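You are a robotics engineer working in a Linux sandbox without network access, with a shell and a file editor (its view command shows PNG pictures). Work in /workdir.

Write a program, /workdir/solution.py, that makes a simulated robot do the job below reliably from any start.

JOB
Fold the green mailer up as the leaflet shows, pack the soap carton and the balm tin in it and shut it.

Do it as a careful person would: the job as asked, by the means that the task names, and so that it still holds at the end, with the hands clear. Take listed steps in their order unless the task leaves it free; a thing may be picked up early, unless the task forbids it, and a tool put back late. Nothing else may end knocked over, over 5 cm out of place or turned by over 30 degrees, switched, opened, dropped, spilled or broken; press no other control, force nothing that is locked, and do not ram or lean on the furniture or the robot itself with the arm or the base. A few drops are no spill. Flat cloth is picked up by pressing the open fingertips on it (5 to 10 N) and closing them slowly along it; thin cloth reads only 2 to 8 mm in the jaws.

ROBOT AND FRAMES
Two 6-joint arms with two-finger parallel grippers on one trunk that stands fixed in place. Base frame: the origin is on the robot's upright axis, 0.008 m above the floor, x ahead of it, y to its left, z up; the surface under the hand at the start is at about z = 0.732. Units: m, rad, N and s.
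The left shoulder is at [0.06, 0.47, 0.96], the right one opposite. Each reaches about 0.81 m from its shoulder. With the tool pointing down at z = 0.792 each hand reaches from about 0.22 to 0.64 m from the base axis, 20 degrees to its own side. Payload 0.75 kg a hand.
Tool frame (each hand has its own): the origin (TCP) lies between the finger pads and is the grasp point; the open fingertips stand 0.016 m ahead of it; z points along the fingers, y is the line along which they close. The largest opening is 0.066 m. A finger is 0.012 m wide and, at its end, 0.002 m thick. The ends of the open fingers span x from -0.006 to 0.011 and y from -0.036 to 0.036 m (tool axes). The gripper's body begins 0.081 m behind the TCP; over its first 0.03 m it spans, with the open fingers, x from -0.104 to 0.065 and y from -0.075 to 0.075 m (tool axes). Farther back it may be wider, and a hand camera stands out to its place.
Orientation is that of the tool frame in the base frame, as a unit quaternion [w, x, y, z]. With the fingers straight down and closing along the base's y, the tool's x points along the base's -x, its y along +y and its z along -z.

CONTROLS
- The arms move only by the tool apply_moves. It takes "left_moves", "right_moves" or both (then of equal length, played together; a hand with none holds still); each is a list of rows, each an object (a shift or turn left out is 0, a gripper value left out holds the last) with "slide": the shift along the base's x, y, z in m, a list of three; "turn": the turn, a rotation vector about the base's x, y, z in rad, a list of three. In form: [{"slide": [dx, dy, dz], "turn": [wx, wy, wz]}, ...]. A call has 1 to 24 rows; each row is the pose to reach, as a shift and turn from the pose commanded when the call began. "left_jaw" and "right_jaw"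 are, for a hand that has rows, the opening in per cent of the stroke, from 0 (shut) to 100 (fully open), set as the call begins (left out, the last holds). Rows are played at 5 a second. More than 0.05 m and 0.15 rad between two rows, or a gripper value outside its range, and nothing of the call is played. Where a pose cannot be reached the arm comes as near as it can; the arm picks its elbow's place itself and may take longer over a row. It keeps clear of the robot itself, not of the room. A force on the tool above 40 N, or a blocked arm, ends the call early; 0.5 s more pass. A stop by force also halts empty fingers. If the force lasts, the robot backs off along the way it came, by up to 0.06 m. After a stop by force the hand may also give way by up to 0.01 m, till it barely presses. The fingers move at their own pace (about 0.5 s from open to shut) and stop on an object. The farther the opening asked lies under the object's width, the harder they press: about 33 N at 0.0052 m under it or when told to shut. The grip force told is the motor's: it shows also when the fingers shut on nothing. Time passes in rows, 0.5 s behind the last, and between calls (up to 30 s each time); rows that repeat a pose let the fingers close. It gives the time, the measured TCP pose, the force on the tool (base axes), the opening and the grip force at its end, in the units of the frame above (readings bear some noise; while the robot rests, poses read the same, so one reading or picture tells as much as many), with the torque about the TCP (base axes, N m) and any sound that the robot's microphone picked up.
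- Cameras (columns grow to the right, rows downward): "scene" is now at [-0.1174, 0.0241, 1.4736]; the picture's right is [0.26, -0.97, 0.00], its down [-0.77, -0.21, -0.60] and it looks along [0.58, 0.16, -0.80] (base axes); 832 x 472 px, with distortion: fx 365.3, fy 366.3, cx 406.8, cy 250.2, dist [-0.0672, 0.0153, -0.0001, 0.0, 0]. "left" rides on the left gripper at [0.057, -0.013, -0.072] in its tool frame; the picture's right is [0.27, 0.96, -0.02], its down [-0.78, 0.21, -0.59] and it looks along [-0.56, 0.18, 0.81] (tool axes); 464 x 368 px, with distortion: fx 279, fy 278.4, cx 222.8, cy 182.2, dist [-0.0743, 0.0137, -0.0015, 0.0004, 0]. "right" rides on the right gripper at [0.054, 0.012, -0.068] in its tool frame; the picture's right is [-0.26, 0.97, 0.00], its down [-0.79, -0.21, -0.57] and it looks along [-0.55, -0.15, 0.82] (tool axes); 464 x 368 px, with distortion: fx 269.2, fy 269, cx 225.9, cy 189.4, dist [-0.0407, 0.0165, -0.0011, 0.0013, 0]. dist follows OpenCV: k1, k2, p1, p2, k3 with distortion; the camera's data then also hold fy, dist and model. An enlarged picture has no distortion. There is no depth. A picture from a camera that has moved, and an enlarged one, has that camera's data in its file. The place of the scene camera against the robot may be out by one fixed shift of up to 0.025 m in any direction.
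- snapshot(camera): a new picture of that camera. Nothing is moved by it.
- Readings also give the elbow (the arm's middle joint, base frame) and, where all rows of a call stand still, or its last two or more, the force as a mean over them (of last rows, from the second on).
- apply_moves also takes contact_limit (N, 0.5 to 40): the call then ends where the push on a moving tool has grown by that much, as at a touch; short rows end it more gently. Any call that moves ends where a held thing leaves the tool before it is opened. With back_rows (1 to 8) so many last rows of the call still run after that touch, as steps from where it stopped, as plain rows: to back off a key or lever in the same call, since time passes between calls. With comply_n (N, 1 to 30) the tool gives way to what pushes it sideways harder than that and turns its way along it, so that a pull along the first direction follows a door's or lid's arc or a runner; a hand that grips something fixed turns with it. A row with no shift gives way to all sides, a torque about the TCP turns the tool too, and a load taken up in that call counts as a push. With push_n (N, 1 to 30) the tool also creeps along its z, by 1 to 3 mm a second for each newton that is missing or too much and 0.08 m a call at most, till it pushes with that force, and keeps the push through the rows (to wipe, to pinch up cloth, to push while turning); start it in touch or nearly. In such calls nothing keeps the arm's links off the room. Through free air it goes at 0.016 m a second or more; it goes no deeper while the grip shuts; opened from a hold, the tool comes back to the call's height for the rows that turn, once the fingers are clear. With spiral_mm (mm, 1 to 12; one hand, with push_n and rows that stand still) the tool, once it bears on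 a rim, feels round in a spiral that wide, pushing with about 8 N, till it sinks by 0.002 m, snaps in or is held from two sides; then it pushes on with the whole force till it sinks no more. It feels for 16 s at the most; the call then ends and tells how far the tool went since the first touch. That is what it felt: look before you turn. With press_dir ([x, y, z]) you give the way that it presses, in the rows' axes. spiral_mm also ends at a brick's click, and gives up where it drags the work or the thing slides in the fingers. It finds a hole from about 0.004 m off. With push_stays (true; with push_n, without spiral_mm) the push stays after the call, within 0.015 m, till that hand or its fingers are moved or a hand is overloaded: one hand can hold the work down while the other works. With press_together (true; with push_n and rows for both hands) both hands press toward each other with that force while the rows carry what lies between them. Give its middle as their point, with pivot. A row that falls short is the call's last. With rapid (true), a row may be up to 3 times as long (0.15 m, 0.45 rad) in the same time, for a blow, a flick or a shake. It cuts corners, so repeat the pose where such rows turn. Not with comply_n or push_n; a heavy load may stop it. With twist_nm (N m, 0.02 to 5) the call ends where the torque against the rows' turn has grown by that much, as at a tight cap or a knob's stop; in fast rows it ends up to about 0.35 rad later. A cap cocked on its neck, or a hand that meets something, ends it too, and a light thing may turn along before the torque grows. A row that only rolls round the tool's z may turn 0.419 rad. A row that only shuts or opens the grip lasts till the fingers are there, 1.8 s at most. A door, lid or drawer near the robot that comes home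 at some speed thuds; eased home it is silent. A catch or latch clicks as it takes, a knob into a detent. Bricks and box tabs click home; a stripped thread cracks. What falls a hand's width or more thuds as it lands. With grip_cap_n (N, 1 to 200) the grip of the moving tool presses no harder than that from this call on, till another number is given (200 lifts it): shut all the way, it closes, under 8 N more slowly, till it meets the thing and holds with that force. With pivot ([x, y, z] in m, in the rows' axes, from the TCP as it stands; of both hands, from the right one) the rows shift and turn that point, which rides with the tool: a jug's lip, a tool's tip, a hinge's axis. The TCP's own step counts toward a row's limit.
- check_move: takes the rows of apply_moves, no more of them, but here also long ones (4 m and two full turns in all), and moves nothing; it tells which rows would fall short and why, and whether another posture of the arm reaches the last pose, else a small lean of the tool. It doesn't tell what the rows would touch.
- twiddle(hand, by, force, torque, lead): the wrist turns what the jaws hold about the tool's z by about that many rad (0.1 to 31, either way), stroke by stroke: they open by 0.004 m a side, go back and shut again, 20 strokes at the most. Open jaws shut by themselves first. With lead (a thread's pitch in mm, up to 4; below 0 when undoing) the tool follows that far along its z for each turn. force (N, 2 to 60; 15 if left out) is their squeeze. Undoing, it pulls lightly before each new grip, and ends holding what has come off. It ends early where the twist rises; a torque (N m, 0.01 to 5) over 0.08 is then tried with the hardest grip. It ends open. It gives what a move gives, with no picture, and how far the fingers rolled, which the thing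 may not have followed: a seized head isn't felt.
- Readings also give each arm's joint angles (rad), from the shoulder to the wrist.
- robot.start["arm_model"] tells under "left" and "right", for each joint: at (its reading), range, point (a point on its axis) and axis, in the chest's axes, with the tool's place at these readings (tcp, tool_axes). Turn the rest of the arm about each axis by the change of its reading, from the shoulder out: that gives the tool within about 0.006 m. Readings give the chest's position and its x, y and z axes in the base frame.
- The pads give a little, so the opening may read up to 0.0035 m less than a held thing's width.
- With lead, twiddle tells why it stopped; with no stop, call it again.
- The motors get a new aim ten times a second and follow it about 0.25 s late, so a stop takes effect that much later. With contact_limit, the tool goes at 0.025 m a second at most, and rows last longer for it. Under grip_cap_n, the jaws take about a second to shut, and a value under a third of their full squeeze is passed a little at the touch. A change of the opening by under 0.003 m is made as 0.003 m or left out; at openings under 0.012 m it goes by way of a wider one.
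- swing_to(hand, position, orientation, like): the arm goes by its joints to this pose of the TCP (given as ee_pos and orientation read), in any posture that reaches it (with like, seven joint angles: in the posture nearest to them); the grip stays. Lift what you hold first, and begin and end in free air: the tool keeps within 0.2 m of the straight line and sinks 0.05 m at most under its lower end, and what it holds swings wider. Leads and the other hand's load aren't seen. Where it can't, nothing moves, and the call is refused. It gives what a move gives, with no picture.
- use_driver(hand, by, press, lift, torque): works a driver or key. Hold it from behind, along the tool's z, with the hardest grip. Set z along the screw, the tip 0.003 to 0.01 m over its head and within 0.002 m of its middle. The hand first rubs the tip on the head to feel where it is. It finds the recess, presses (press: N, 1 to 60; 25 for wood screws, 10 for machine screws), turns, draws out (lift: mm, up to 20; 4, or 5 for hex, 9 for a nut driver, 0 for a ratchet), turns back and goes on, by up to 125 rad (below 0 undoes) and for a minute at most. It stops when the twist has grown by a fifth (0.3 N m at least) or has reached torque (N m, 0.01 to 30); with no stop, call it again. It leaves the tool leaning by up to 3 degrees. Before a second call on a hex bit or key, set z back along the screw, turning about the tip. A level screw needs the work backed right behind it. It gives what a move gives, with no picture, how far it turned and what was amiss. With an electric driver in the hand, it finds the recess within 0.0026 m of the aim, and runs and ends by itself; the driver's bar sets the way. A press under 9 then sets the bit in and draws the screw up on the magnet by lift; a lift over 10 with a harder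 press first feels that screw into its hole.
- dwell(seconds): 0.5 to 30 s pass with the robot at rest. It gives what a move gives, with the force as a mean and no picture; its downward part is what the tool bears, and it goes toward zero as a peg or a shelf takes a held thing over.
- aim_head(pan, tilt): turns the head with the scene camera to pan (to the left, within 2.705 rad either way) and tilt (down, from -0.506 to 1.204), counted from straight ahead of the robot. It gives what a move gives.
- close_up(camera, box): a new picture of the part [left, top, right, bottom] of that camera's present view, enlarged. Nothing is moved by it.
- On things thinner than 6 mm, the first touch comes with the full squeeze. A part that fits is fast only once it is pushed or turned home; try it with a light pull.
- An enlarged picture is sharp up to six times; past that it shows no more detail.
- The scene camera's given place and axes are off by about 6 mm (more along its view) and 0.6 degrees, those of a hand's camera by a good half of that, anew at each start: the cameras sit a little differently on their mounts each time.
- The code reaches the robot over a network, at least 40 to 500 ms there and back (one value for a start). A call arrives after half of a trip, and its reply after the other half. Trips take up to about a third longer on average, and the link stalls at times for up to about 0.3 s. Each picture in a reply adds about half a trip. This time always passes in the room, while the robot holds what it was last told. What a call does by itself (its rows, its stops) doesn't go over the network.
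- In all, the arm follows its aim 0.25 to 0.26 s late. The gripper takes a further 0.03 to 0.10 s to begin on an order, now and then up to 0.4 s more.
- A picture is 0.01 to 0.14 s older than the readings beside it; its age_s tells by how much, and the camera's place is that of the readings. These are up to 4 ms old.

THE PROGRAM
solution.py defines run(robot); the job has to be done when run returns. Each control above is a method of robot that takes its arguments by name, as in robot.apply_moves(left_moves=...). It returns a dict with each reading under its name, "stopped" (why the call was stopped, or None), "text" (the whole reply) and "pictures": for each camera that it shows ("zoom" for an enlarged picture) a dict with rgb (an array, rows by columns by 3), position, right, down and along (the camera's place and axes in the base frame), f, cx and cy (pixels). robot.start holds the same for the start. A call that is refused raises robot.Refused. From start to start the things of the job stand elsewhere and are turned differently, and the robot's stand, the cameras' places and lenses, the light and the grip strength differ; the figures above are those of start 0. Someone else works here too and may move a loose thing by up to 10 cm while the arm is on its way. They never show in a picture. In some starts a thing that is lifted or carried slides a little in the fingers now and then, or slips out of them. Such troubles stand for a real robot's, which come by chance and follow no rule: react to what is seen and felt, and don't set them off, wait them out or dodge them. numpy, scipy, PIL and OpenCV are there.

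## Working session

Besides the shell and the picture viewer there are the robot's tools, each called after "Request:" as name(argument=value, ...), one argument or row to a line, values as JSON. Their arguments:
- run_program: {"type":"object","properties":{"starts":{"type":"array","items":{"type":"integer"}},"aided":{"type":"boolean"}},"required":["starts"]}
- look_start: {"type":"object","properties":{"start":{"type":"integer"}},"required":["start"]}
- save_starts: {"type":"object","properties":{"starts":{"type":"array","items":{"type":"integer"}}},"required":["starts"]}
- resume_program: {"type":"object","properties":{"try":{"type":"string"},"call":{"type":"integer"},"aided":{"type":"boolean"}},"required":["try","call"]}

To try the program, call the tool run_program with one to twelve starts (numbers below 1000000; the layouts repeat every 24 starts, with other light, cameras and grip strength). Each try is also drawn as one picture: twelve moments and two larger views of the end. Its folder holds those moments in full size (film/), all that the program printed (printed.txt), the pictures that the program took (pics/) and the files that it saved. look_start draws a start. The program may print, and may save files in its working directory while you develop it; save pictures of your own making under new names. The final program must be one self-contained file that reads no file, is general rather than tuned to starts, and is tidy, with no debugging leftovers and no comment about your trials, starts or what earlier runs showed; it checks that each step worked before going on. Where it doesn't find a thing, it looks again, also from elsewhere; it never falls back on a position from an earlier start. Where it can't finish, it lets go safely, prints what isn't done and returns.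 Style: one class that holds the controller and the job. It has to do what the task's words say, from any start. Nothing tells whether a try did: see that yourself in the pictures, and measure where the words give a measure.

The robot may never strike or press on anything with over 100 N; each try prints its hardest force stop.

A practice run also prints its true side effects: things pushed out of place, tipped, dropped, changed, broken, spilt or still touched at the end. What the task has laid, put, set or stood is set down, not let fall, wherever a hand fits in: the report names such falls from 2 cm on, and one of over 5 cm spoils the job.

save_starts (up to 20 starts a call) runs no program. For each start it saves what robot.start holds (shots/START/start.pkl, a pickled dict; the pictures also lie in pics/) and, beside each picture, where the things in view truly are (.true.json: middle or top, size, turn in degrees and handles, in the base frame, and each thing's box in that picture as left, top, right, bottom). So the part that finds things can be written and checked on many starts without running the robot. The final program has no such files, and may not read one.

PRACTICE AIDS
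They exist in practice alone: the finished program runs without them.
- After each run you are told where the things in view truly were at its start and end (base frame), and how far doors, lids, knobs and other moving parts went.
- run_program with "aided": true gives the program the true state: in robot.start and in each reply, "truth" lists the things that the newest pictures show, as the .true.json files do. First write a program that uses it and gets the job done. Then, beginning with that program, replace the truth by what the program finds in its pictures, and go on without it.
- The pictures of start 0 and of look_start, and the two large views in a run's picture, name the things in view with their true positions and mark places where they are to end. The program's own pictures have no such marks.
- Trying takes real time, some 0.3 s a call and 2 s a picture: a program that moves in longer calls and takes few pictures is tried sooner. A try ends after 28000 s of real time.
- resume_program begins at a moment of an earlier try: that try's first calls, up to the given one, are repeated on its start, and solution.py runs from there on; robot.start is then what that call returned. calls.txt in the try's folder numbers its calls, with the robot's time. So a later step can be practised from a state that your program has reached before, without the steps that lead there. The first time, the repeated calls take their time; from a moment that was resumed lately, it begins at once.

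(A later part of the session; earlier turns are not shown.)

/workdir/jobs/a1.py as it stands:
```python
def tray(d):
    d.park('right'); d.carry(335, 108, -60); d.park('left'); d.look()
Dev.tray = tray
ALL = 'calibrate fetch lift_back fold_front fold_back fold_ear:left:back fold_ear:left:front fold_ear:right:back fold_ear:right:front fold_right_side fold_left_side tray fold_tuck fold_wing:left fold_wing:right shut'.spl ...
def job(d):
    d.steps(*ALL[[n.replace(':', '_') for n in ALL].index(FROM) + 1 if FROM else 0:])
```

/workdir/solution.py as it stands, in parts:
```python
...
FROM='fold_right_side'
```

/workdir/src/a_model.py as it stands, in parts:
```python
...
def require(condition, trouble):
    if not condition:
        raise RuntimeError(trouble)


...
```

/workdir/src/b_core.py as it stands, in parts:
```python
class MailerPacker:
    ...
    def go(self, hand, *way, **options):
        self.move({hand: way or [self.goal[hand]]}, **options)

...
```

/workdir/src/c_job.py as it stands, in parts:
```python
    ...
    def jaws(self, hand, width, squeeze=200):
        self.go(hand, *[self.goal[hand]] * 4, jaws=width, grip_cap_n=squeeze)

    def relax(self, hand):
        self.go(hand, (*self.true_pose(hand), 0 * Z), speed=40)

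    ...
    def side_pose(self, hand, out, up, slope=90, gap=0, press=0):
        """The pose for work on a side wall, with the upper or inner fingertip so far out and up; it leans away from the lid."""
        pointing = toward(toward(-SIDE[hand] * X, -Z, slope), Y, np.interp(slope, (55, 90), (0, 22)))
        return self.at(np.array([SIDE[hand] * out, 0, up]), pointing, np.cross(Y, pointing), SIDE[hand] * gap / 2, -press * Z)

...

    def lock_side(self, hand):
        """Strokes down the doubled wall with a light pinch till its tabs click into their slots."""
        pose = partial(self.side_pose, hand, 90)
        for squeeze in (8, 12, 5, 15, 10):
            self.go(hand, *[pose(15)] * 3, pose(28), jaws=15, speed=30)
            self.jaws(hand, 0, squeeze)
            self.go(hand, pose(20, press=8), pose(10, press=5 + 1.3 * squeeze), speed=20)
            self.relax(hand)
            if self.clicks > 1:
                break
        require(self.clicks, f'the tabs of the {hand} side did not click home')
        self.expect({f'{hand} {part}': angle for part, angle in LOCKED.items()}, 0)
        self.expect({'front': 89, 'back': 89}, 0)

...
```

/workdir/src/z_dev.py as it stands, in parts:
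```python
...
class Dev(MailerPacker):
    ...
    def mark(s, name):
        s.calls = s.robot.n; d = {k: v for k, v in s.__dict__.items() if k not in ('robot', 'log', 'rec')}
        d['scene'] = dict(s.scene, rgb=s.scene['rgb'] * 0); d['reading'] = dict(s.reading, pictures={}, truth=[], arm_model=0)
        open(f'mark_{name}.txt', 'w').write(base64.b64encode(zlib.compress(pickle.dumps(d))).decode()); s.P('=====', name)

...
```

```bash
cd /workdir && ./lg 200 | sed 's/[LR][bf]E=[89][0-9]//g' | tr -s ' ' | grep -E '!|=====| fit|lock_side|roll_side'
```

```text
288 fit 142/207 324,112,733,-88 off 9,-0,3,0 t0 lid=-28 tuck=20 Li=58
297 fit 194/225 391,113,733,-98 off 9,-1,3,-0 t0 lid=-28 tuck=21 Lo=40 Li=56
299 fit 195/225 391,113,733,-98 off 9,-1,3,-0 t0 lid=-28 tuck=21 Lo=40 Li=56
301 roll_side l -150,1,66 e0,1,0 F-1,11,-9 w0.0 g24 M400,112,-98,t0 Li=54 Lo=42 b=89
302 roll_side l -139,1,64 e-1,1,1 F0,11,-8 w52.4 g0 M400,112,-98,t0 Li=60 Lo=57 b=89
303 roll_side l -81,1,35 e2,1,3 F3,1,6 w52.7 g0 M400,112,-98,t0 Li=127 Lo=87 Lt=10 b=89 f=88
304 roll_side l -88,1,23 e2,1,3 F3,3,5 w52.7 g0 M400,112,-98,t0 Li=140 Lo=90 Lt=10 b=89 f=88
305 roll_side l -86,1,18 e4,1,4 F4,1,6 w42.1 g1 M400,113,-98,t0 Li=139 Lo=90 Lt=14 b=89 f=88
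306 roll_side l -83,-1,17 e7,-1,3 F4,1,2 w29.4 g4 M398,116,-98,t0 Li=137 Lo=90 Lt=19 b=89 f=88
307 roll_side l -90,1,15 e0,1,1 F0,0,5 w15.9 g4 M399,116,-98,t0 Li=126 Lo=90 Lt=46 b=89 f=88
307 ===== pinch_left
308 lock_side l -91,-3,22 e0,0,0 F1,2,0 w15.4 g1 M398,116,-98,t1 Li=124 Lo=90 Lt=48 b=89 f=88 !stopped in row 6 (left hand): the held thing left the tool; the commanded pose is now the m
310 lock_side l -93,-3,5 e-3,-3,-5 F1,-1,21 w10.5 g8 M398,116,-98,t0 Li=121 Lo=90 Lt=56 b=89 f=88
312 lock_side l -91,-1,25 e-1,-1,-3 F3,3,-8 w15.1 g1 M399,116,-98,t2 Li=124 Lo=90 Lt=50 b=89 f=88
314 lock_side l -92,-1,10 e-2,-1,0 F-4,-5,26 w8.9 g17 M399,115,-98,t0 Li=119 Lo=90 Lt=60 b=89 f=88
316 lock_side l -91,0,25 e-1,0,-3 F3,4,-7 w12.7 g3 M398,116,-98,t2 Li=123 Lo=90 Lt=52 b=89 f=88
318 lock_side l -93,-4,6 e-3,-4,-4 F-6,-8,18 w10.5 g6 M397,116,-98,t0 Li=121 Lo=90 Lt=58 b=89 f=88
320 lock_side l -92,-1,25 e-2,-1,-3 F0,0,-9 w12.7 g3 M397,116,-98,t2 Li=124 Lo=90 Lt=51 b=89 f=88
322 lock_side l -93,-2,6 e-3,-2,-4 F-2,-2,24 w8.6 g14 M397,116,-97,t0 Li=119 Lo=90 Lt=61 b=89 f=88
324 lock_side l -90,-1,24 e0,-1,-4 F2,4,-10 w14.9 g1 M398,116,-98,t2 Li=122 Lo=90 Lt=51 b=89 f=88
326 lock_side l -92,0,12 e-2,0,2 F-1,-4,27 w8.9 g18 M398,115,-97,t0 Li=119 Lo=90 Lt=60 b=89 f=88
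327 !ERR the tabs of the left side did not click home
```

```bash
cd /workdir && python3 - <<'E'
p='src/c_job.py'; s=open(p).read()
a=s.index("    def lock_side("); b=s.index("        require(self.clicks,")
s=s[:a]+'''    def flatten_rim(self, hand):
        """Presses the rolled edge flat with the inner finger, while the outer one keeps the wall up."""
        way = [self.side_pose(hand, *step, 34) for step in ((72, 20, 90), (68, 42, 70), (71, 58, 52), (77, 63, 40))]
        self.go(hand, *way, jaws=34, speed=50)
        self.go(hand, self.side_pose(hand, 77, 58, 40, 34, 16), speed=30)
        self.robot.dwell(seconds=10)
        self.go(hand, *way[::-1], self.side_pose(hand, 90, 14), speed=50)

    def lock_side(self, hand):
        """Strokes down the doubled wall with a light pinch till its tabs click into their slots."""
        pose = partial(self.side_pose, hand, 90)
        for stroke, squeeze in enumerate((8, 8, 13, 6, 15, 10, 12)):
            if stroke % 2 and not self.clicks:
                self.flatten_rim(hand)
            self.go(hand, *[pose(15)] * 3, pose(28), jaws=15, speed=30, grip_cap_n=200)
            self.jaws(hand, 0, squeeze)
            self.go(hand, pose(20, press=8), pose(10, press=5 + 1.3 * squeeze), speed=20)
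            self.relax(hand)
            if self.clicks > 1:
                break
'''+s[b:]
open(p,'w').write(s)
E
cat >> jobs/a1.py <<'E'
_job = job
def job(d):
    global FROM
    if FROM.startswith('pinch_'):
        d.lock_side(FROM[6:]); FROM = f'fold_{FROM[6:]}_side'; d.mark(FROM)
    _job(d)
E
./mk a1 072 pinch_left
```

```text
072_start10 call 307
```

Request:
resume_program(
  try="072_start10",
  call=307,
  aided=true,
)

```text
start 10: the program ran to its end; ended at 835 s after 44 calls; force stops 0; side effects: order box right side is still touched; order box right inner is still touched; order box left side is still touched; order box left inner is still touched; picture: runs/073_start10/film.png
truly, at the start (base frame, m): green mailer middle [0.331, 0.165, 0.737], turned -88.0 degrees; soap carton middle [0.331, -0.12, 0.755], turned 168.0 degrees; green mailer inside top [0.335, 0.165, 0.738], turned -88.0 degrees; balm tin middle [0.357, -0.193, 0.754], turned -92.0 degrees; order board middle [0.344, -0.174, 0.74], turned -168.0 degrees; green mailer right inner wall middle [0.337, -0.029, 0.737], turned to 0.0 degrees (shut 90.0, open 0.0); green mailer right wall top middle [0.336, 0.005, 0.737], turned to 0.0 degrees (shut 90.0, open 0.0); green mailer left outer wall middle [0.327, 0.29, 0.737], turned to -0.0 degrees (shut 90.0, open 0.0); green mailer left back ear middle [0.414, 0.283, 0.737], turned to 0.0 degrees (shut 90.0, open 0.0); green mailer back wall middle [0.419, 0.168, 0.737], turned to -0.0 degrees (shut 90.0, open 0.0); green mailer right outer wall middle [0.335, 0.04, 0.737], turned to -0.0 degrees (shut 90.0, open 0.0); green mailer left wall top middle [0.326, 0.325, 0.737], turned to 0.0 degrees (shut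 90.0, open 0.0); green mailer left front ear middle [0.241, 0.277, 0.737], turned to -0.0 degrees (shut 90.0, open 0.0); green mailer front wall middle [0.243, 0.163, 0.737], turned to 0.0 degrees (shut 90.0, open 0.0); green mailer left inner wall middle [0.325, 0.359, 0.737], turned to 0.0 degrees (shut 90.0, open 0.0); green mailer right front ear middle [0.248, 0.048, 0.737], turned to -0.0 degrees (shut 90.0, open 0.0)
truly, at the end (base frame, m): green mailer middle [0.402, 0.113, 0.737], turned -98.0 degrees; soap carton middle [0.331, -0.12, 0.755], turned 168.0 degrees; green mailer inside top [0.406, 0.113, 0.739], turned -98.0 degrees; balm tin middle [0.357, -0.193, 0.754], turned -92.0 degrees; green mailer left outer wall middle [0.414, 0.205, 0.769], turned to 90.4 degrees (shut 90.0, open 0.0); green mailer left inner wall middle [0.414, 0.199, 0.773], turned to 118.8 degrees (shut 90.0, open 0.0); green mailer right outer wall middle [0.39, 0.021, 0.769], turned to 89.8 degrees (shut 90.0, open 0.0); green mailer right inner wall middle [0.39, 0.027, 0.77], turned to 99.9 degrees (shut 90.0, open 0.0); green mailer right back ear middle [0.422, 0.02, 0.768], turned to 89.5 degrees (shut 90.0, open 0.0); green mailer left back ear middle [0.446, 0.198, 0.768], turned to 89.9 degrees (shut 90.0, open 0.0); green mailer right front ear middle [0.358, 0.028, 0.768], turned to 89.5 degrees (shut 90.0, open 0.0); green mailer left wall top middle [0.414, 0.202, 0.802], turned to 60.9 degrees (shut 90.0, open 0.0); green mailer right wall top middle [0.39, 0.024, 0.801], turned to 80.4 degrees (shut 90.0, open 0.0); green mailer back wall middle [0.459, 0.105, 0.769], turned to 89.1 degrees (shut 90.0, open 0.0); green mailer front wall middle [0.345, 0.121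, 0.768], turned to 88.7 degrees (shut 90.0, open 0.0); green mailer right lid wing middle [0.468, -0.002, 0.85], turned to 1.2 degrees (shut 90.0, open 0.0)
truly, parts that move: green mailer right inner wall turns from 90 (shut) to 0 (open) degrees: 0 at the start, 0 to 100.1 on the way, 99.9 at the end; green mailer right wall top turns from 90 (shut) to 0 (open) degrees: 0 at the start, 0 to 80.4 on the way, 80.4 at the end; green mailer left outer wall turns from 90 (shut) to 0 (open) degrees: -0 at the start, -0 to 90.5 on the way, 90.4 at the end; green mailer left back ear turns from 90 (shut) to 0 (open) degrees: 0 at the start, 0 to 90.3 on the way, 89.9 at the end; green mailer back wall turns from 90 (shut) to 0 (open) degrees: -0 at the start, -0 to 89.1 on the way, 89.1 at the end; green mailer right outer wall turns from 90 (shut) to 0 (open) degrees: -0 at the start, -0 to 90.4 on the way, 89.8 at the end; green mailer left wall top turns from 90 (shut) to 0 (open) degrees: 0 at the start, 0 to 61.7 on the way, 60.9 at the end; green mailer left front ear turns from 90 (shut) to 0 (open) degrees: -0 at the start, -0 to 93.6 on the way, 89.9 at the end
```

```bash
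cd /workdir && ./lg 200 | sed 's/[LR][bf]E=[89][0-9]//g' | tr -s ' ' | grep -E '!|=====| fit|lock_side|flatten'
```

```text
307 ===== pinch_left
308 lock_side l -91,-1,24 e0,0,0 F2,3,1 w14.9 g1 M398,116,-98,t1 Li=124 Lo=90 Lt=48 b=89 f=88 !stopped in row 6 (left hand): the held thing left the tool; the commanded pose is now the m
310 lock_side l -93,-4,6 e-3,-4,-4 F-3,-5,18 w10.0 g6 M397,116,-98,t0 Li=121 Lo=90 Lt=58 b=89 f=88
312 flatten_rim l -90,0,48 e-2,0,-1 F0,2,3 w34.3 g1 M398,116,-98,t1 Li=98 Lo=84 Lt=33 b=89
313 flatten_rim l -89,-3,38 e-1,-3,-7 F2,1,13 w35.6 g5 M397,116,-98,t0 Li=106 Lo=86 Lt=36 b=89
316 flatten_rim l -90,-1,13 e0,-1,-1 F1,0,6 w34.0 g0 M400,115,-98,t0 Li=120 Lo=90 Lt=43 b=89 f=88
318 lock_side l -91,-3,21 e-1,-3,-7 F4,6,-11 w14.3 g2 M398,116,-98,t3 Li=123 Lo=90 Lt=50 b=89 f=88
320 lock_side l -93,-4,6 e-3,-4,-4 F-5,-6,22 w9.2 g7 M397,116,-97,t0 Li=120 Lo=90 Lt=60 b=89 f=88
322 lock_side l -91,0,22 e-1,0,-6 F4,6,-11 w15.4 g1 M400,116,-98,t3 Li=122 Lo=90 Lt=51 b=89 f=88
324 lock_side l -92,-2,7 e-2,-2,-3 F-5,-5,28 w9.2 g17 M398,115,-97,t0 Li=119 Lo=90 Lt=60 b=89 f=88
326 flatten_rim l -88,-2,43 e0,-2,-7 F1,3,1 w35.1 g4 M398,116,-98,t1 Li=106 Lo=86 Lt=35 b=89
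327 flatten_rim l -88,-3,38 e0,-3,-7 F1,3,16 w35.9 g8 M397,116,-97,t0 Li=98 Lo=86 Lt=45 b=89
330 flatten_rim l -90,-2,14 e0,-2,0 F-1,-1,5 w33.8 g0 M400,114,-98,t0 Li=118 Lo=90 Lt=47 b=89 f=88
331 lock_side l -90,-3,24 e0,-3,-4 F8,8,-12 w15.1 g2 M400,115,-98,t3 Li=124 Lo=90 Lt=49 b=89 f=88
333 lock_side l -93,-6,6 e-3,-6,-4 F-2,-4,20 w9.2 g7 M398,115,-97,t0 Li=120 Lo=90 Lt=60 b=89 f=88
335 lock_side l -90,-2,24 e0,-2,-4 F1,2,-11 w15.4 g1 M399,116,-98,t2 Li=122 Lo=90 Lt=51 b=89 f=88
337 lock_side l -92,-4,6 e-2,-4,-4 F-2,-2,25 w8.6 g14 M399,115,-97,t0 Li=118 Lo=90 Lt=62 b=89 f=89
339 flatten_rim l -89,-1,49 e-1,-1,-1 F0,1,3 w34.0 g1 M401,115,-98,t1 Li=94 Lo=83 Lt=37 b=89
340 flatten_rim l -88,-3,39 e0,-3,-6 F4,3,12 w35.4 g6 M400,115,-98,t0 Li=102 Lo=86 Lt=40 b=89
343 flatten_rim l -89,-1,13 e1,-1,-1 F0,0,5 w33.5 g0 M402,114,-98,t0 Li=117 Lo=90 Lt=48 b=89 f=89
344 lock_side l -90,-2,24 e0,-2,-4 F8,9,-9 w15.1 g1 M401,115,-98,t2 Li=124 Lo=90 Lt=50 b=89 f=89
346 lock_side l -92,-5,6 e-2,-5,-4 F-1,-4,20 w8.9 g9 M399,115,-97,t0 Li=119 Lo=90 Lt=60 b=89 f=89
348 lock_side l -90,-3,24 e0,-3,-4 F2,3,-9 w15.1 g2 M401,115,-98,t2 Li=121 Lo=90 Lt=51 b=89 f=89
350 lock_side l -91,-2,9 e-1,-2,-1 F-3,-5,25 w8.9 g16 M401,113,-98,t0 Li=119 Lo=90 Lt=61 b=89 f=89
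351 !ERR the tabs of the left side did not click home
```

```bash
cd /workdir && ls && wc -l src/* && cat src/a_model.py
```

```text
dev
dry.py
fl.py
jobs
lg
mk
pics
runs
sh.py
shots
solution.py
src
src_old
start0
tmp
  289 src/a_model.py
  285 src/b_core.py
  338 src/c_job.py
   60 src/d_job.py
   98 src/z_dev.py
 1070 total
"""Folds the green mailer, packs the soap carton and the balm tin in it and shuts it.

Lengths are in mm. The mailer's own axes: X to its right, Y toward its lid, Z up, from the middle of its base.
"""
import re
from functools import partial
from itertools import product

import cv2
import numpy as np
from scipy.spatial.transform import Rotation

rad = np.radians
X, Y, Z = np.eye(3)
SIDE = {'left': -1, 'right': 1}
OTHER = {'left': 'right', 'right': 'left'}
OUTWARD = {'front': -Y, 'back': Y}
FOOT = {wall: 56.5 * out + 1.5 * Z for wall, out in OUTWARD.items()}
LID_HINGE = 56.5 * Y + 64.6 * Z
LOCKED = {'front ear': 90, 'back ear': 90, 'outer': 90, 'top': 81, 'inner': 99}
NEAR = 290, 238, -84
WORKPLACE = {'left': (365, 228, -95), 'right': (362, 185, -90)}

SHOULDER = {'left': np.array([60., 470, 960]), 'right': np.array([60., -470, 960])}
UPPER_ARM, FOREARM, HAND = np.array([59.55, 0, 300]), 300., 199.8
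TOOL_AXES = np.array([[0., 0, 1], [0, 1, 0], [-1, 0, 0]])
JOINT_LOW = np.array([-3.0, -1.78, .3, -3.0, .2, -3.0])
JOINT_HIGH = np.array([3.0, 1.19, 3.05, 3.0, 2.15, 3.0])
STICTION = np.array([2, 11, 7.5, 2.5, 3.6, 3.5]) / 1e3
SAG = np.array([0, 30, 36, 38, 20, 0]) / 1e6
STIFFNESS = np.array([120, 265, 250, 130, 170, 20]) * 1e3
STROKE, EMPTY = 66., .8
FINGERTIP = np.array([4., 0, 16])
FINGER_EDGES = np.array([[(14.4, 13.3, -9), (9.1, 3.1, 16)], [(8.1, .2, 16), (.6, .2, 16)], [(-.4, .2, 16), (-9.4, 2.7, -9)]])
HULL = np.array([((-5, 12), (-30, 30), (0, 16)), ((-12, 15), (-40, 40), (-34, 0)), ((-25, 27), (-60, 60), (-74, -34)),
                 ((-25, 20), (-75, 75), (-99, -74)), ((45, 65), (-22, 22), (-92, -72)),
                 ((-108, -62), (-23, 23), (-144, -99)), ((-62, 25), (-35, 35), (-224, -97))], float)
HULL_POINTS = np.array([point for box in HULL for point in product(*(np.linspace(a, b, 2 + int(b - a) // 40) for a, b in box))])

# Parts of the estimated state: the mailer's place and turn, its creases, and the errors of cameras and arms.
POSE, FOLDS, SCENE = np.arange(4), np.arange(4, 20), np.arange(20, 26)
MOUNT = {'left': np.arange(26, 32), 'right': np.arange(32, 38)}
ARM = {'left': np.arange(38, 60), 'right': np.arange(60, 82)}


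def require(condition, trouble):
    if not condition:
        raise RuntimeError(trouble)


def rot(vector):
    return cv2.Rodrigues(np.array(vector, float))[0]


def rotvec(matrix):
    return Rotation.from_matrix(matrix).as_rotvec()


def unit(v):
    return v / np.linalg.norm(v, axis=-1, keepdims=True)


def toward(a, b, degrees):
    """The direction a turned toward the direction b."""
    return a * np.cos(rad(degrees)) + b * np.sin(rad(degrees))


def behind(pose, distance):
    """The pose drawn back along the fingers."""
    return pose[0] - distance * pose[1][:, 2], pose[1], 0 * Z


def forward(hand, q):
    """Place and axes of the TCP at the joint angles q, and the Jacobian."""
    R, p, axes, points = np.eye(3), SHOULDER[hand], [], []
    for angle, axis, link in zip(q - [0, 0, np.pi / 2, 0, 0, 0], (Z, Y, Y, X, Y, X),
                                 (0 * X, UPPER_ARM, FOREARM * X, 0 * X, 0 * X, HAND * X)):
        axes.append(R @ axis)
        points.append(p)
        R = R @ rot(axis * angle)
        p = p + R @ link
    return p, R @ TOOL_AXES, np.c_[np.cross(axes, p - points), axes].T


def inverse(hand, p, R):
    wrist = p - R[:, 2] * HAND - SHOULDER[hand]
    span, upper, bend = np.linalg.norm(wrist), np.linalg.norm(UPPER_ARM), np.arctan2(UPPER_ARM[0], UPPER_ARM[2])
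    pan = np.arctan2(wrist[1], wrist[0])
    lift = np.arccos(wrist[2] / span) - bend - np.arccos(min(1, (upper ** 2 + span ** 2 - FOREARM ** 2) / (2 * upper * span)))
    elbow = bend + np.arccos(min(1, (span ** 2 - upper ** 2 - FOREARM ** 2) / (2 * upper * FOREARM)))
    M = (rot(Z * pan) @ rot(Y * (lift + elbow - np.pi / 2))).T @ R @ TOOL_AXES.T
    return np.array([pan, lift, elbow, np.arctan2(M[1, 0], -M[2, 0]), np.arccos(np.clip(M[0, 0], -1, 1)),
                     np.arctan2(M[0, 1], M[0, 2])])


def slack(q):
    """How far the joints stay from their ends."""
    return np.minimum(q - JOINT_LOW, JOINT_HIGH - q).min()


def error_modes(hand, p, R):
    """How the tool shifts and turns with local play, joint offsets, sag and the arm's seat on the trunk."""
    J = forward(hand, inverse(hand, p, R))[2]
    seat = np.eye(6)
    seat[:3, 3:] = np.cross(np.eye(3), p - SHOULDER[hand]).T
    return np.c_[np.diag([1.5] * 3 + [.005] * 3), J * [.015, .015, .015, .04, .03, .04],
                 (J * J[2])[:, 1:5] * 2e-5, seat * ([4] * 3 + [.012] * 3)]


def die_cut():
    """The panels of the flat blank: parent, a point on the crease, the crease's axis, outline."""
    def whole(half):
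        return half + [(-x, y) for x, y in half[::-1] if x]
    panels = {
        'base': (None, (0, 0), X, whole([(93.2, -58), (93.2, 58)])),
        'front': ('base', (0, -56.5), -X, whole(
            [(0, -109), (5.5, -110.5), (9.5, -114.5), (11, -120), (91.5, -120), (91.5, -56.5)])),
        'back': ('base', (0, 56.5), X, whole([(91.5, 56.5), (91.5, 119.8)])),
        'lid': ('back', (0, 119.6), X, whole([(83.3, 119.6), (83.3, 229.5)])),
        'tuck': ('lid', (0, 229.5), X, whole([(78, 229.5), (78, 262), (76.3, 271), (71.2, 279.2), (63, 284.3), (54, 286)]))}
    ear = [(90, 59), (139, 59), (143.8, 63.5), (143.8, 101.5), (119, 115.5), (90, 117.3)]
    wing = [(81.8, 122), (91, 124), (104, 130), (116, 140), (127, 153.5), (137, 168), (137, 203.5), (81.8, 222.9)]
    for side, s in SIDE.items():
        for name, parent, crease, outline in (
                ('front ear', 'front', 90, [(x, -y) for x, y in ear[::-1]]),
                ('back ear', 'back', 90, ear),
                ('wing', 'lid', 81.8, wing),
                ('outer', 'base', 93.2, [(93.2, -58.2), (157.7, -58.2), (157.7, 58.2), (93.2, 58.2)]),
                ('top', side + ' outer', 156.2, [(156.2, -54), (163.1, -54), (163.1, 54), (156.2, 54)]),
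                ('inner', side + ' top', 163.1, [(163.1, -54), (225.7, -51), (225.7, 51), (163.1, 54)])):
            panels[f'{side} {name}'] = (parent, (s * crease, 0), -s * Y, [(s * x, y) for x, y in outline[::s]])
    return {name: (parent, np.array([*point, 0.]), axis, np.array(outline, float))
            for name, (parent, point, axis, outline) in panels.items()}


def rim_samples(step=6):
    """Points along the panels' outlines: their panel, place and direction, and whether they lie on a cut edge."""
    rows = []
    for k, (name, (_, _, _, outline)) in enumerate(PANELS.items()):
        creases = [panel[1:3] for other, panel in PANELS.items() if panel[0] and name in (other, panel[0])]
        corners = np.c_[outline, np.zeros(len(outline))]
        for a, b in zip(corners, np.roll(corners, -1, 0)):
            n = int(np.linalg.norm(b - a) / step + .3)
            cut = all(np.abs(np.cross([a - point, b - point], axis)).max() > 2 for point, axis in creases)
            rows += [(k, *(a + (b - a) * (i + .5) / n), *unit(b - a), cut) for i in range(n)]
    rows = np.array(rows)
    return rows[:, 0].astype(int), rows[:, 1:4], rows[:, 4:7], rows[:, 7] > 0


PANELS = die_cut()
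NAMES = list(PANELS)
CREASE = dict(zip(NAMES[1:], FOLDS))
RIM_PANEL, RIM, RIM_ALONG, RIM_CUT = rim_samples()
CORNERS = np.array([np.pad(panel[3], ((0, 12 - len(panel[3])), (0, 0)), 'edge') for panel in PANELS.values()])
STENCIL = np.array([cv2.fillPoly(np.zeros((700, 700), np.uint8), [np.int32((panel[3] + 350) * 16)], 1, shift=4)
                    for panel in PANELS.values()], bool)


def panel_frames(pose, folds):
    """For each panel the turn and shift that take it from the flat blank to where it is."""
    frames = {'base': (rot(Z * rad(pose[3])), pose[:3] + 1.5 * Z)}
    for name, angle in zip(CREASE, folds):
        parent, point, axis, _ = PANELS[name]
        R, t = frames[parent]
        turned = R @ rot(axis * rad(angle))
        frames[name] = turned, t + (R - turned) @ point
    return [np.array(part) for part in zip(*frames.values())]


def cast(frames, eye, rays):
    """The panel that each ray meets first, or -1."""
    R, t = frames
    start = np.einsum('kj,kji->ki', eye - t, R)[:, None]
    way = rays @ R
    depth = -start[..., 2] / (way[..., 2] + 1e-12)
    spot = np.clip(start + depth[..., None] * way + 350.5, 0, 699).astype(int)
    hit = STENCIL[np.arange(len(R))[:, None], spot[..., 1], spot[..., 0]] & (depth > 0)
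    return np.where(hit.any(0), np.where(hit, depth, np.inf).argmin(0), -1)


def project(pic, points):
    """Pixels of points given in the camera's axes."""
    x, y = (points[..., i] / np.maximum(points[..., 2], 1) for i in (0, 1))
    k1, k2, p1, p2, _ = pic.get('dist', [0] * 5)
    r = x * x + y * y
    s = 1 + k1 * r + k2 * r * r
    x, y = x * s + 2 * p1 * x * y + p2 * (r + 2 * x * x), y * s + p1 * (r + 2 * y * y) + 2 * p2 * x * y
    pixels = np.stack([pic['f'] * x + pic['cx'], pic.get('fy', pic['f']) * y + pic['cy']], -1)
    return np.where(r[..., None] < 3, pixels, -1e3)


def unproject(pic, pixels):
    lens = np.array([[pic['f'], 0, pic['cx']], [0, pic.get('fy', pic['f']), pic['cy']], [0, 0, 1]])
    flat = cv2.undistortPoints(np.array(pixels, float).reshape(-1, 1, 2), lens, np.array(pic.get('dist', [0] * 5), float))
    return np.c_[flat[:, 0], np.ones(len(flat))]


def sample(image, pixels):
    pixels = pixels.astype(np.float32)
    return cv2.remap(image, pixels[..., 0], pixels[..., 1], cv2.INTER_LINEAR)


def blur(image, sigma):
    return cv2.GaussianBlur(image.astype(np.float32), (2 * int(2.5 * sigma) + 1,) * 2, sigma)


def smooth(pic):
    return blur(pic['rgb'], .8)


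def card_score(rgb):
    """1 on green card, -1 on anything else that is bright, 0 on the dark robot."""
    red, green, blue = np.moveaxis(rgb, -1, 0)
    return np.where((green > 1.12 * red + 4) & (green > blue + 3), 1, np.where(rgb.max(-1) > 90, -1, 0)).astype(np.float32)


def peak(score, slope, steps):
    """Where along each row the slope is steepest among the places that the score allows."""
    best = np.clip(score.argmax(1), 1, len(steps) - 2)
    a, b, c = (slope[np.arange(len(best)), best + i] for i in (-1, 0, 1))
    return steps[best] + (steps[1] - steps[0]) * np.clip((a - c) / (2 * np.minimum(a - 2 * b + c, -1e-6)), -1, 1)


def rim_points(frames, eye, which=slice(None)):
    """Points of the panels' outlines on the faces turned to the eye, and which faces these are."""
    R, t = (part[RIM_PANEL[which]] for part in frames)
    points = np.einsum('nij,nj->ni', R, RIM[which]) + t
    face = np.sign(((eye - points) * R[:, :, 2]).sum(1))[:, None]
    return points + 1.5 * R[:, :, 2] * face, face


def rim_in_view(pic, frames, eye, axes):
    """The rim samples that the camera sees: their numbers, pixels, and the outline's outward normal per mm of rim."""
    points, face = rim_points(frames, eye)
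    R = frames[0][RIM_PANEL]
    along = np.einsum('nij,nj->ni', R, RIM_ALONG)
    pixels = project(pic, (points - eye) @ axes)
    normal = (project(pic, (points + along - eye) @ axes) - pixels)[:, ::-1] * [-1, 1] * face
    inside = points - 1.5 * R[:, :, 2] * face + 3 * np.cross(R[:, :, 2], along)
    k = np.flatnonzero((pixels > 4).all(1) & (pixels + 5 < pic['rgb'].shape[1::-1]).all(1)
                       & ((points - eye) @ axes[:, 2] > 30) & (cast(frames, eye, inside - eye) == RIM_PANEL))
    return k, pixels[k], normal[k]


def likeness(pic, eye, axes):
    """A function that scores a state of the mailer by the green that it covers and the lines that it explains."""
    shrink = min(1, 600 / pic['f'])
    rgb = cv2.resize(smooth(pic), None, fx=shrink, fy=shrink, interpolation=cv2.INTER_AREA)
    card, light = card_score(rgb), np.log(rgb + 15)
    redness, square = light[..., 0] - light[..., 1], np.ones((5, 5))
    lines = sum((across + 1j * down) ** 2 for down, across in map(np.gradient, (redness, .5 * light[..., 1])))
    lines *= cv2.dilate(np.float32(card > 0), square) / (np.abs(lines) + .05 ** 2)
    lines = blur(lines.real, 1.3) + 1j * blur(lines.imag, 1.3)
    around = cv2.morphologyEx(redness, cv2.MORPH_OPEN, square)
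    cuts = blur(np.clip(5 * (redness - around) - .4, 0, 1) * (around < -.15) - .12 * cv2.erode(np.float32(card > 0), square), 1.8)

    def score(state):
        R, t = frames = panel_frames(state[POSE], state[FOLDS])
        covered, crowd = np.zeros((2, *card.shape), np.float32)
        for outline in project(pic, (np.einsum('kij,knj->kni', R[:, :, :2], CORNERS) + t[:, None] - eye) @ axes):
            cv2.fillPoly(covered, [np.int32(outline * shrink * 16)], 1, shift=4)
        k, pixels, normal = rim_in_view(pic, frames, eye, axes)
        (u, v), normal = np.int32(pixels * shrink + .5).T, 6 * shrink * normal @ [1, -1j]
        length = np.abs(normal)
        np.add.at(crowd, (v, u), length)
        evidence = 7 * (lines[v, u] * normal ** 2 / length).real + 14 * cuts[v, u] * RIM_CUT[k] * length
        return (card * covered).sum() + (evidence / np.maximum(1, 6 * blur(crowd, 2.5)[v, u])).sum()
    return score


def find_edges(pic, frames, eye, axes, reach):
    """Rim samples where the green is seen to end, with that pixel and the outline's normal there."""
    k, pixels, normal = rim_in_view(pic, frames, eye, axes)
    if not len(k):
        return k, pixels, normal
    scale = np.maximum(1, pic['f'] / ((rim_points(frames, eye, k)[0] - eye) @ axes[:, 2]))[:, None]
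    normal = unit(normal)
    within, beyond = (cast(frames, eye, unproject(pic, pixels + gap * scale * normal) @ axes.T) for gap in (-3, 4.5))
    steps = np.arange(-reach - 5, reach + 5.1, .5)
    rgb = sample(smooth(pic), pixels[:, None] + steps[:, None] * normal[:, None])
    green, card = rgb[..., 1] - rgb[..., 0], card_score(rgb)
    drop = green[:, 8:-12] - green[:, 12:-8]
    ends = (card[:, 4:-16] > 0) & ((card[:, 14:-6] < 0) | (card[:, 20:] < 0))
    score = np.where(ends, drop, 0) * (1 - .3 * np.abs(steps[10:-10]) / reach)
    seen = pixels + peak(score, drop, steps[10:-10])[:, None] * normal
    good = (score.max(1) > 8) & (within == RIM_PANEL[k]) & (RIM_CUT[k] | (beyond < 0))
    return k[good], seen[good], (normal / scale)[good]
```

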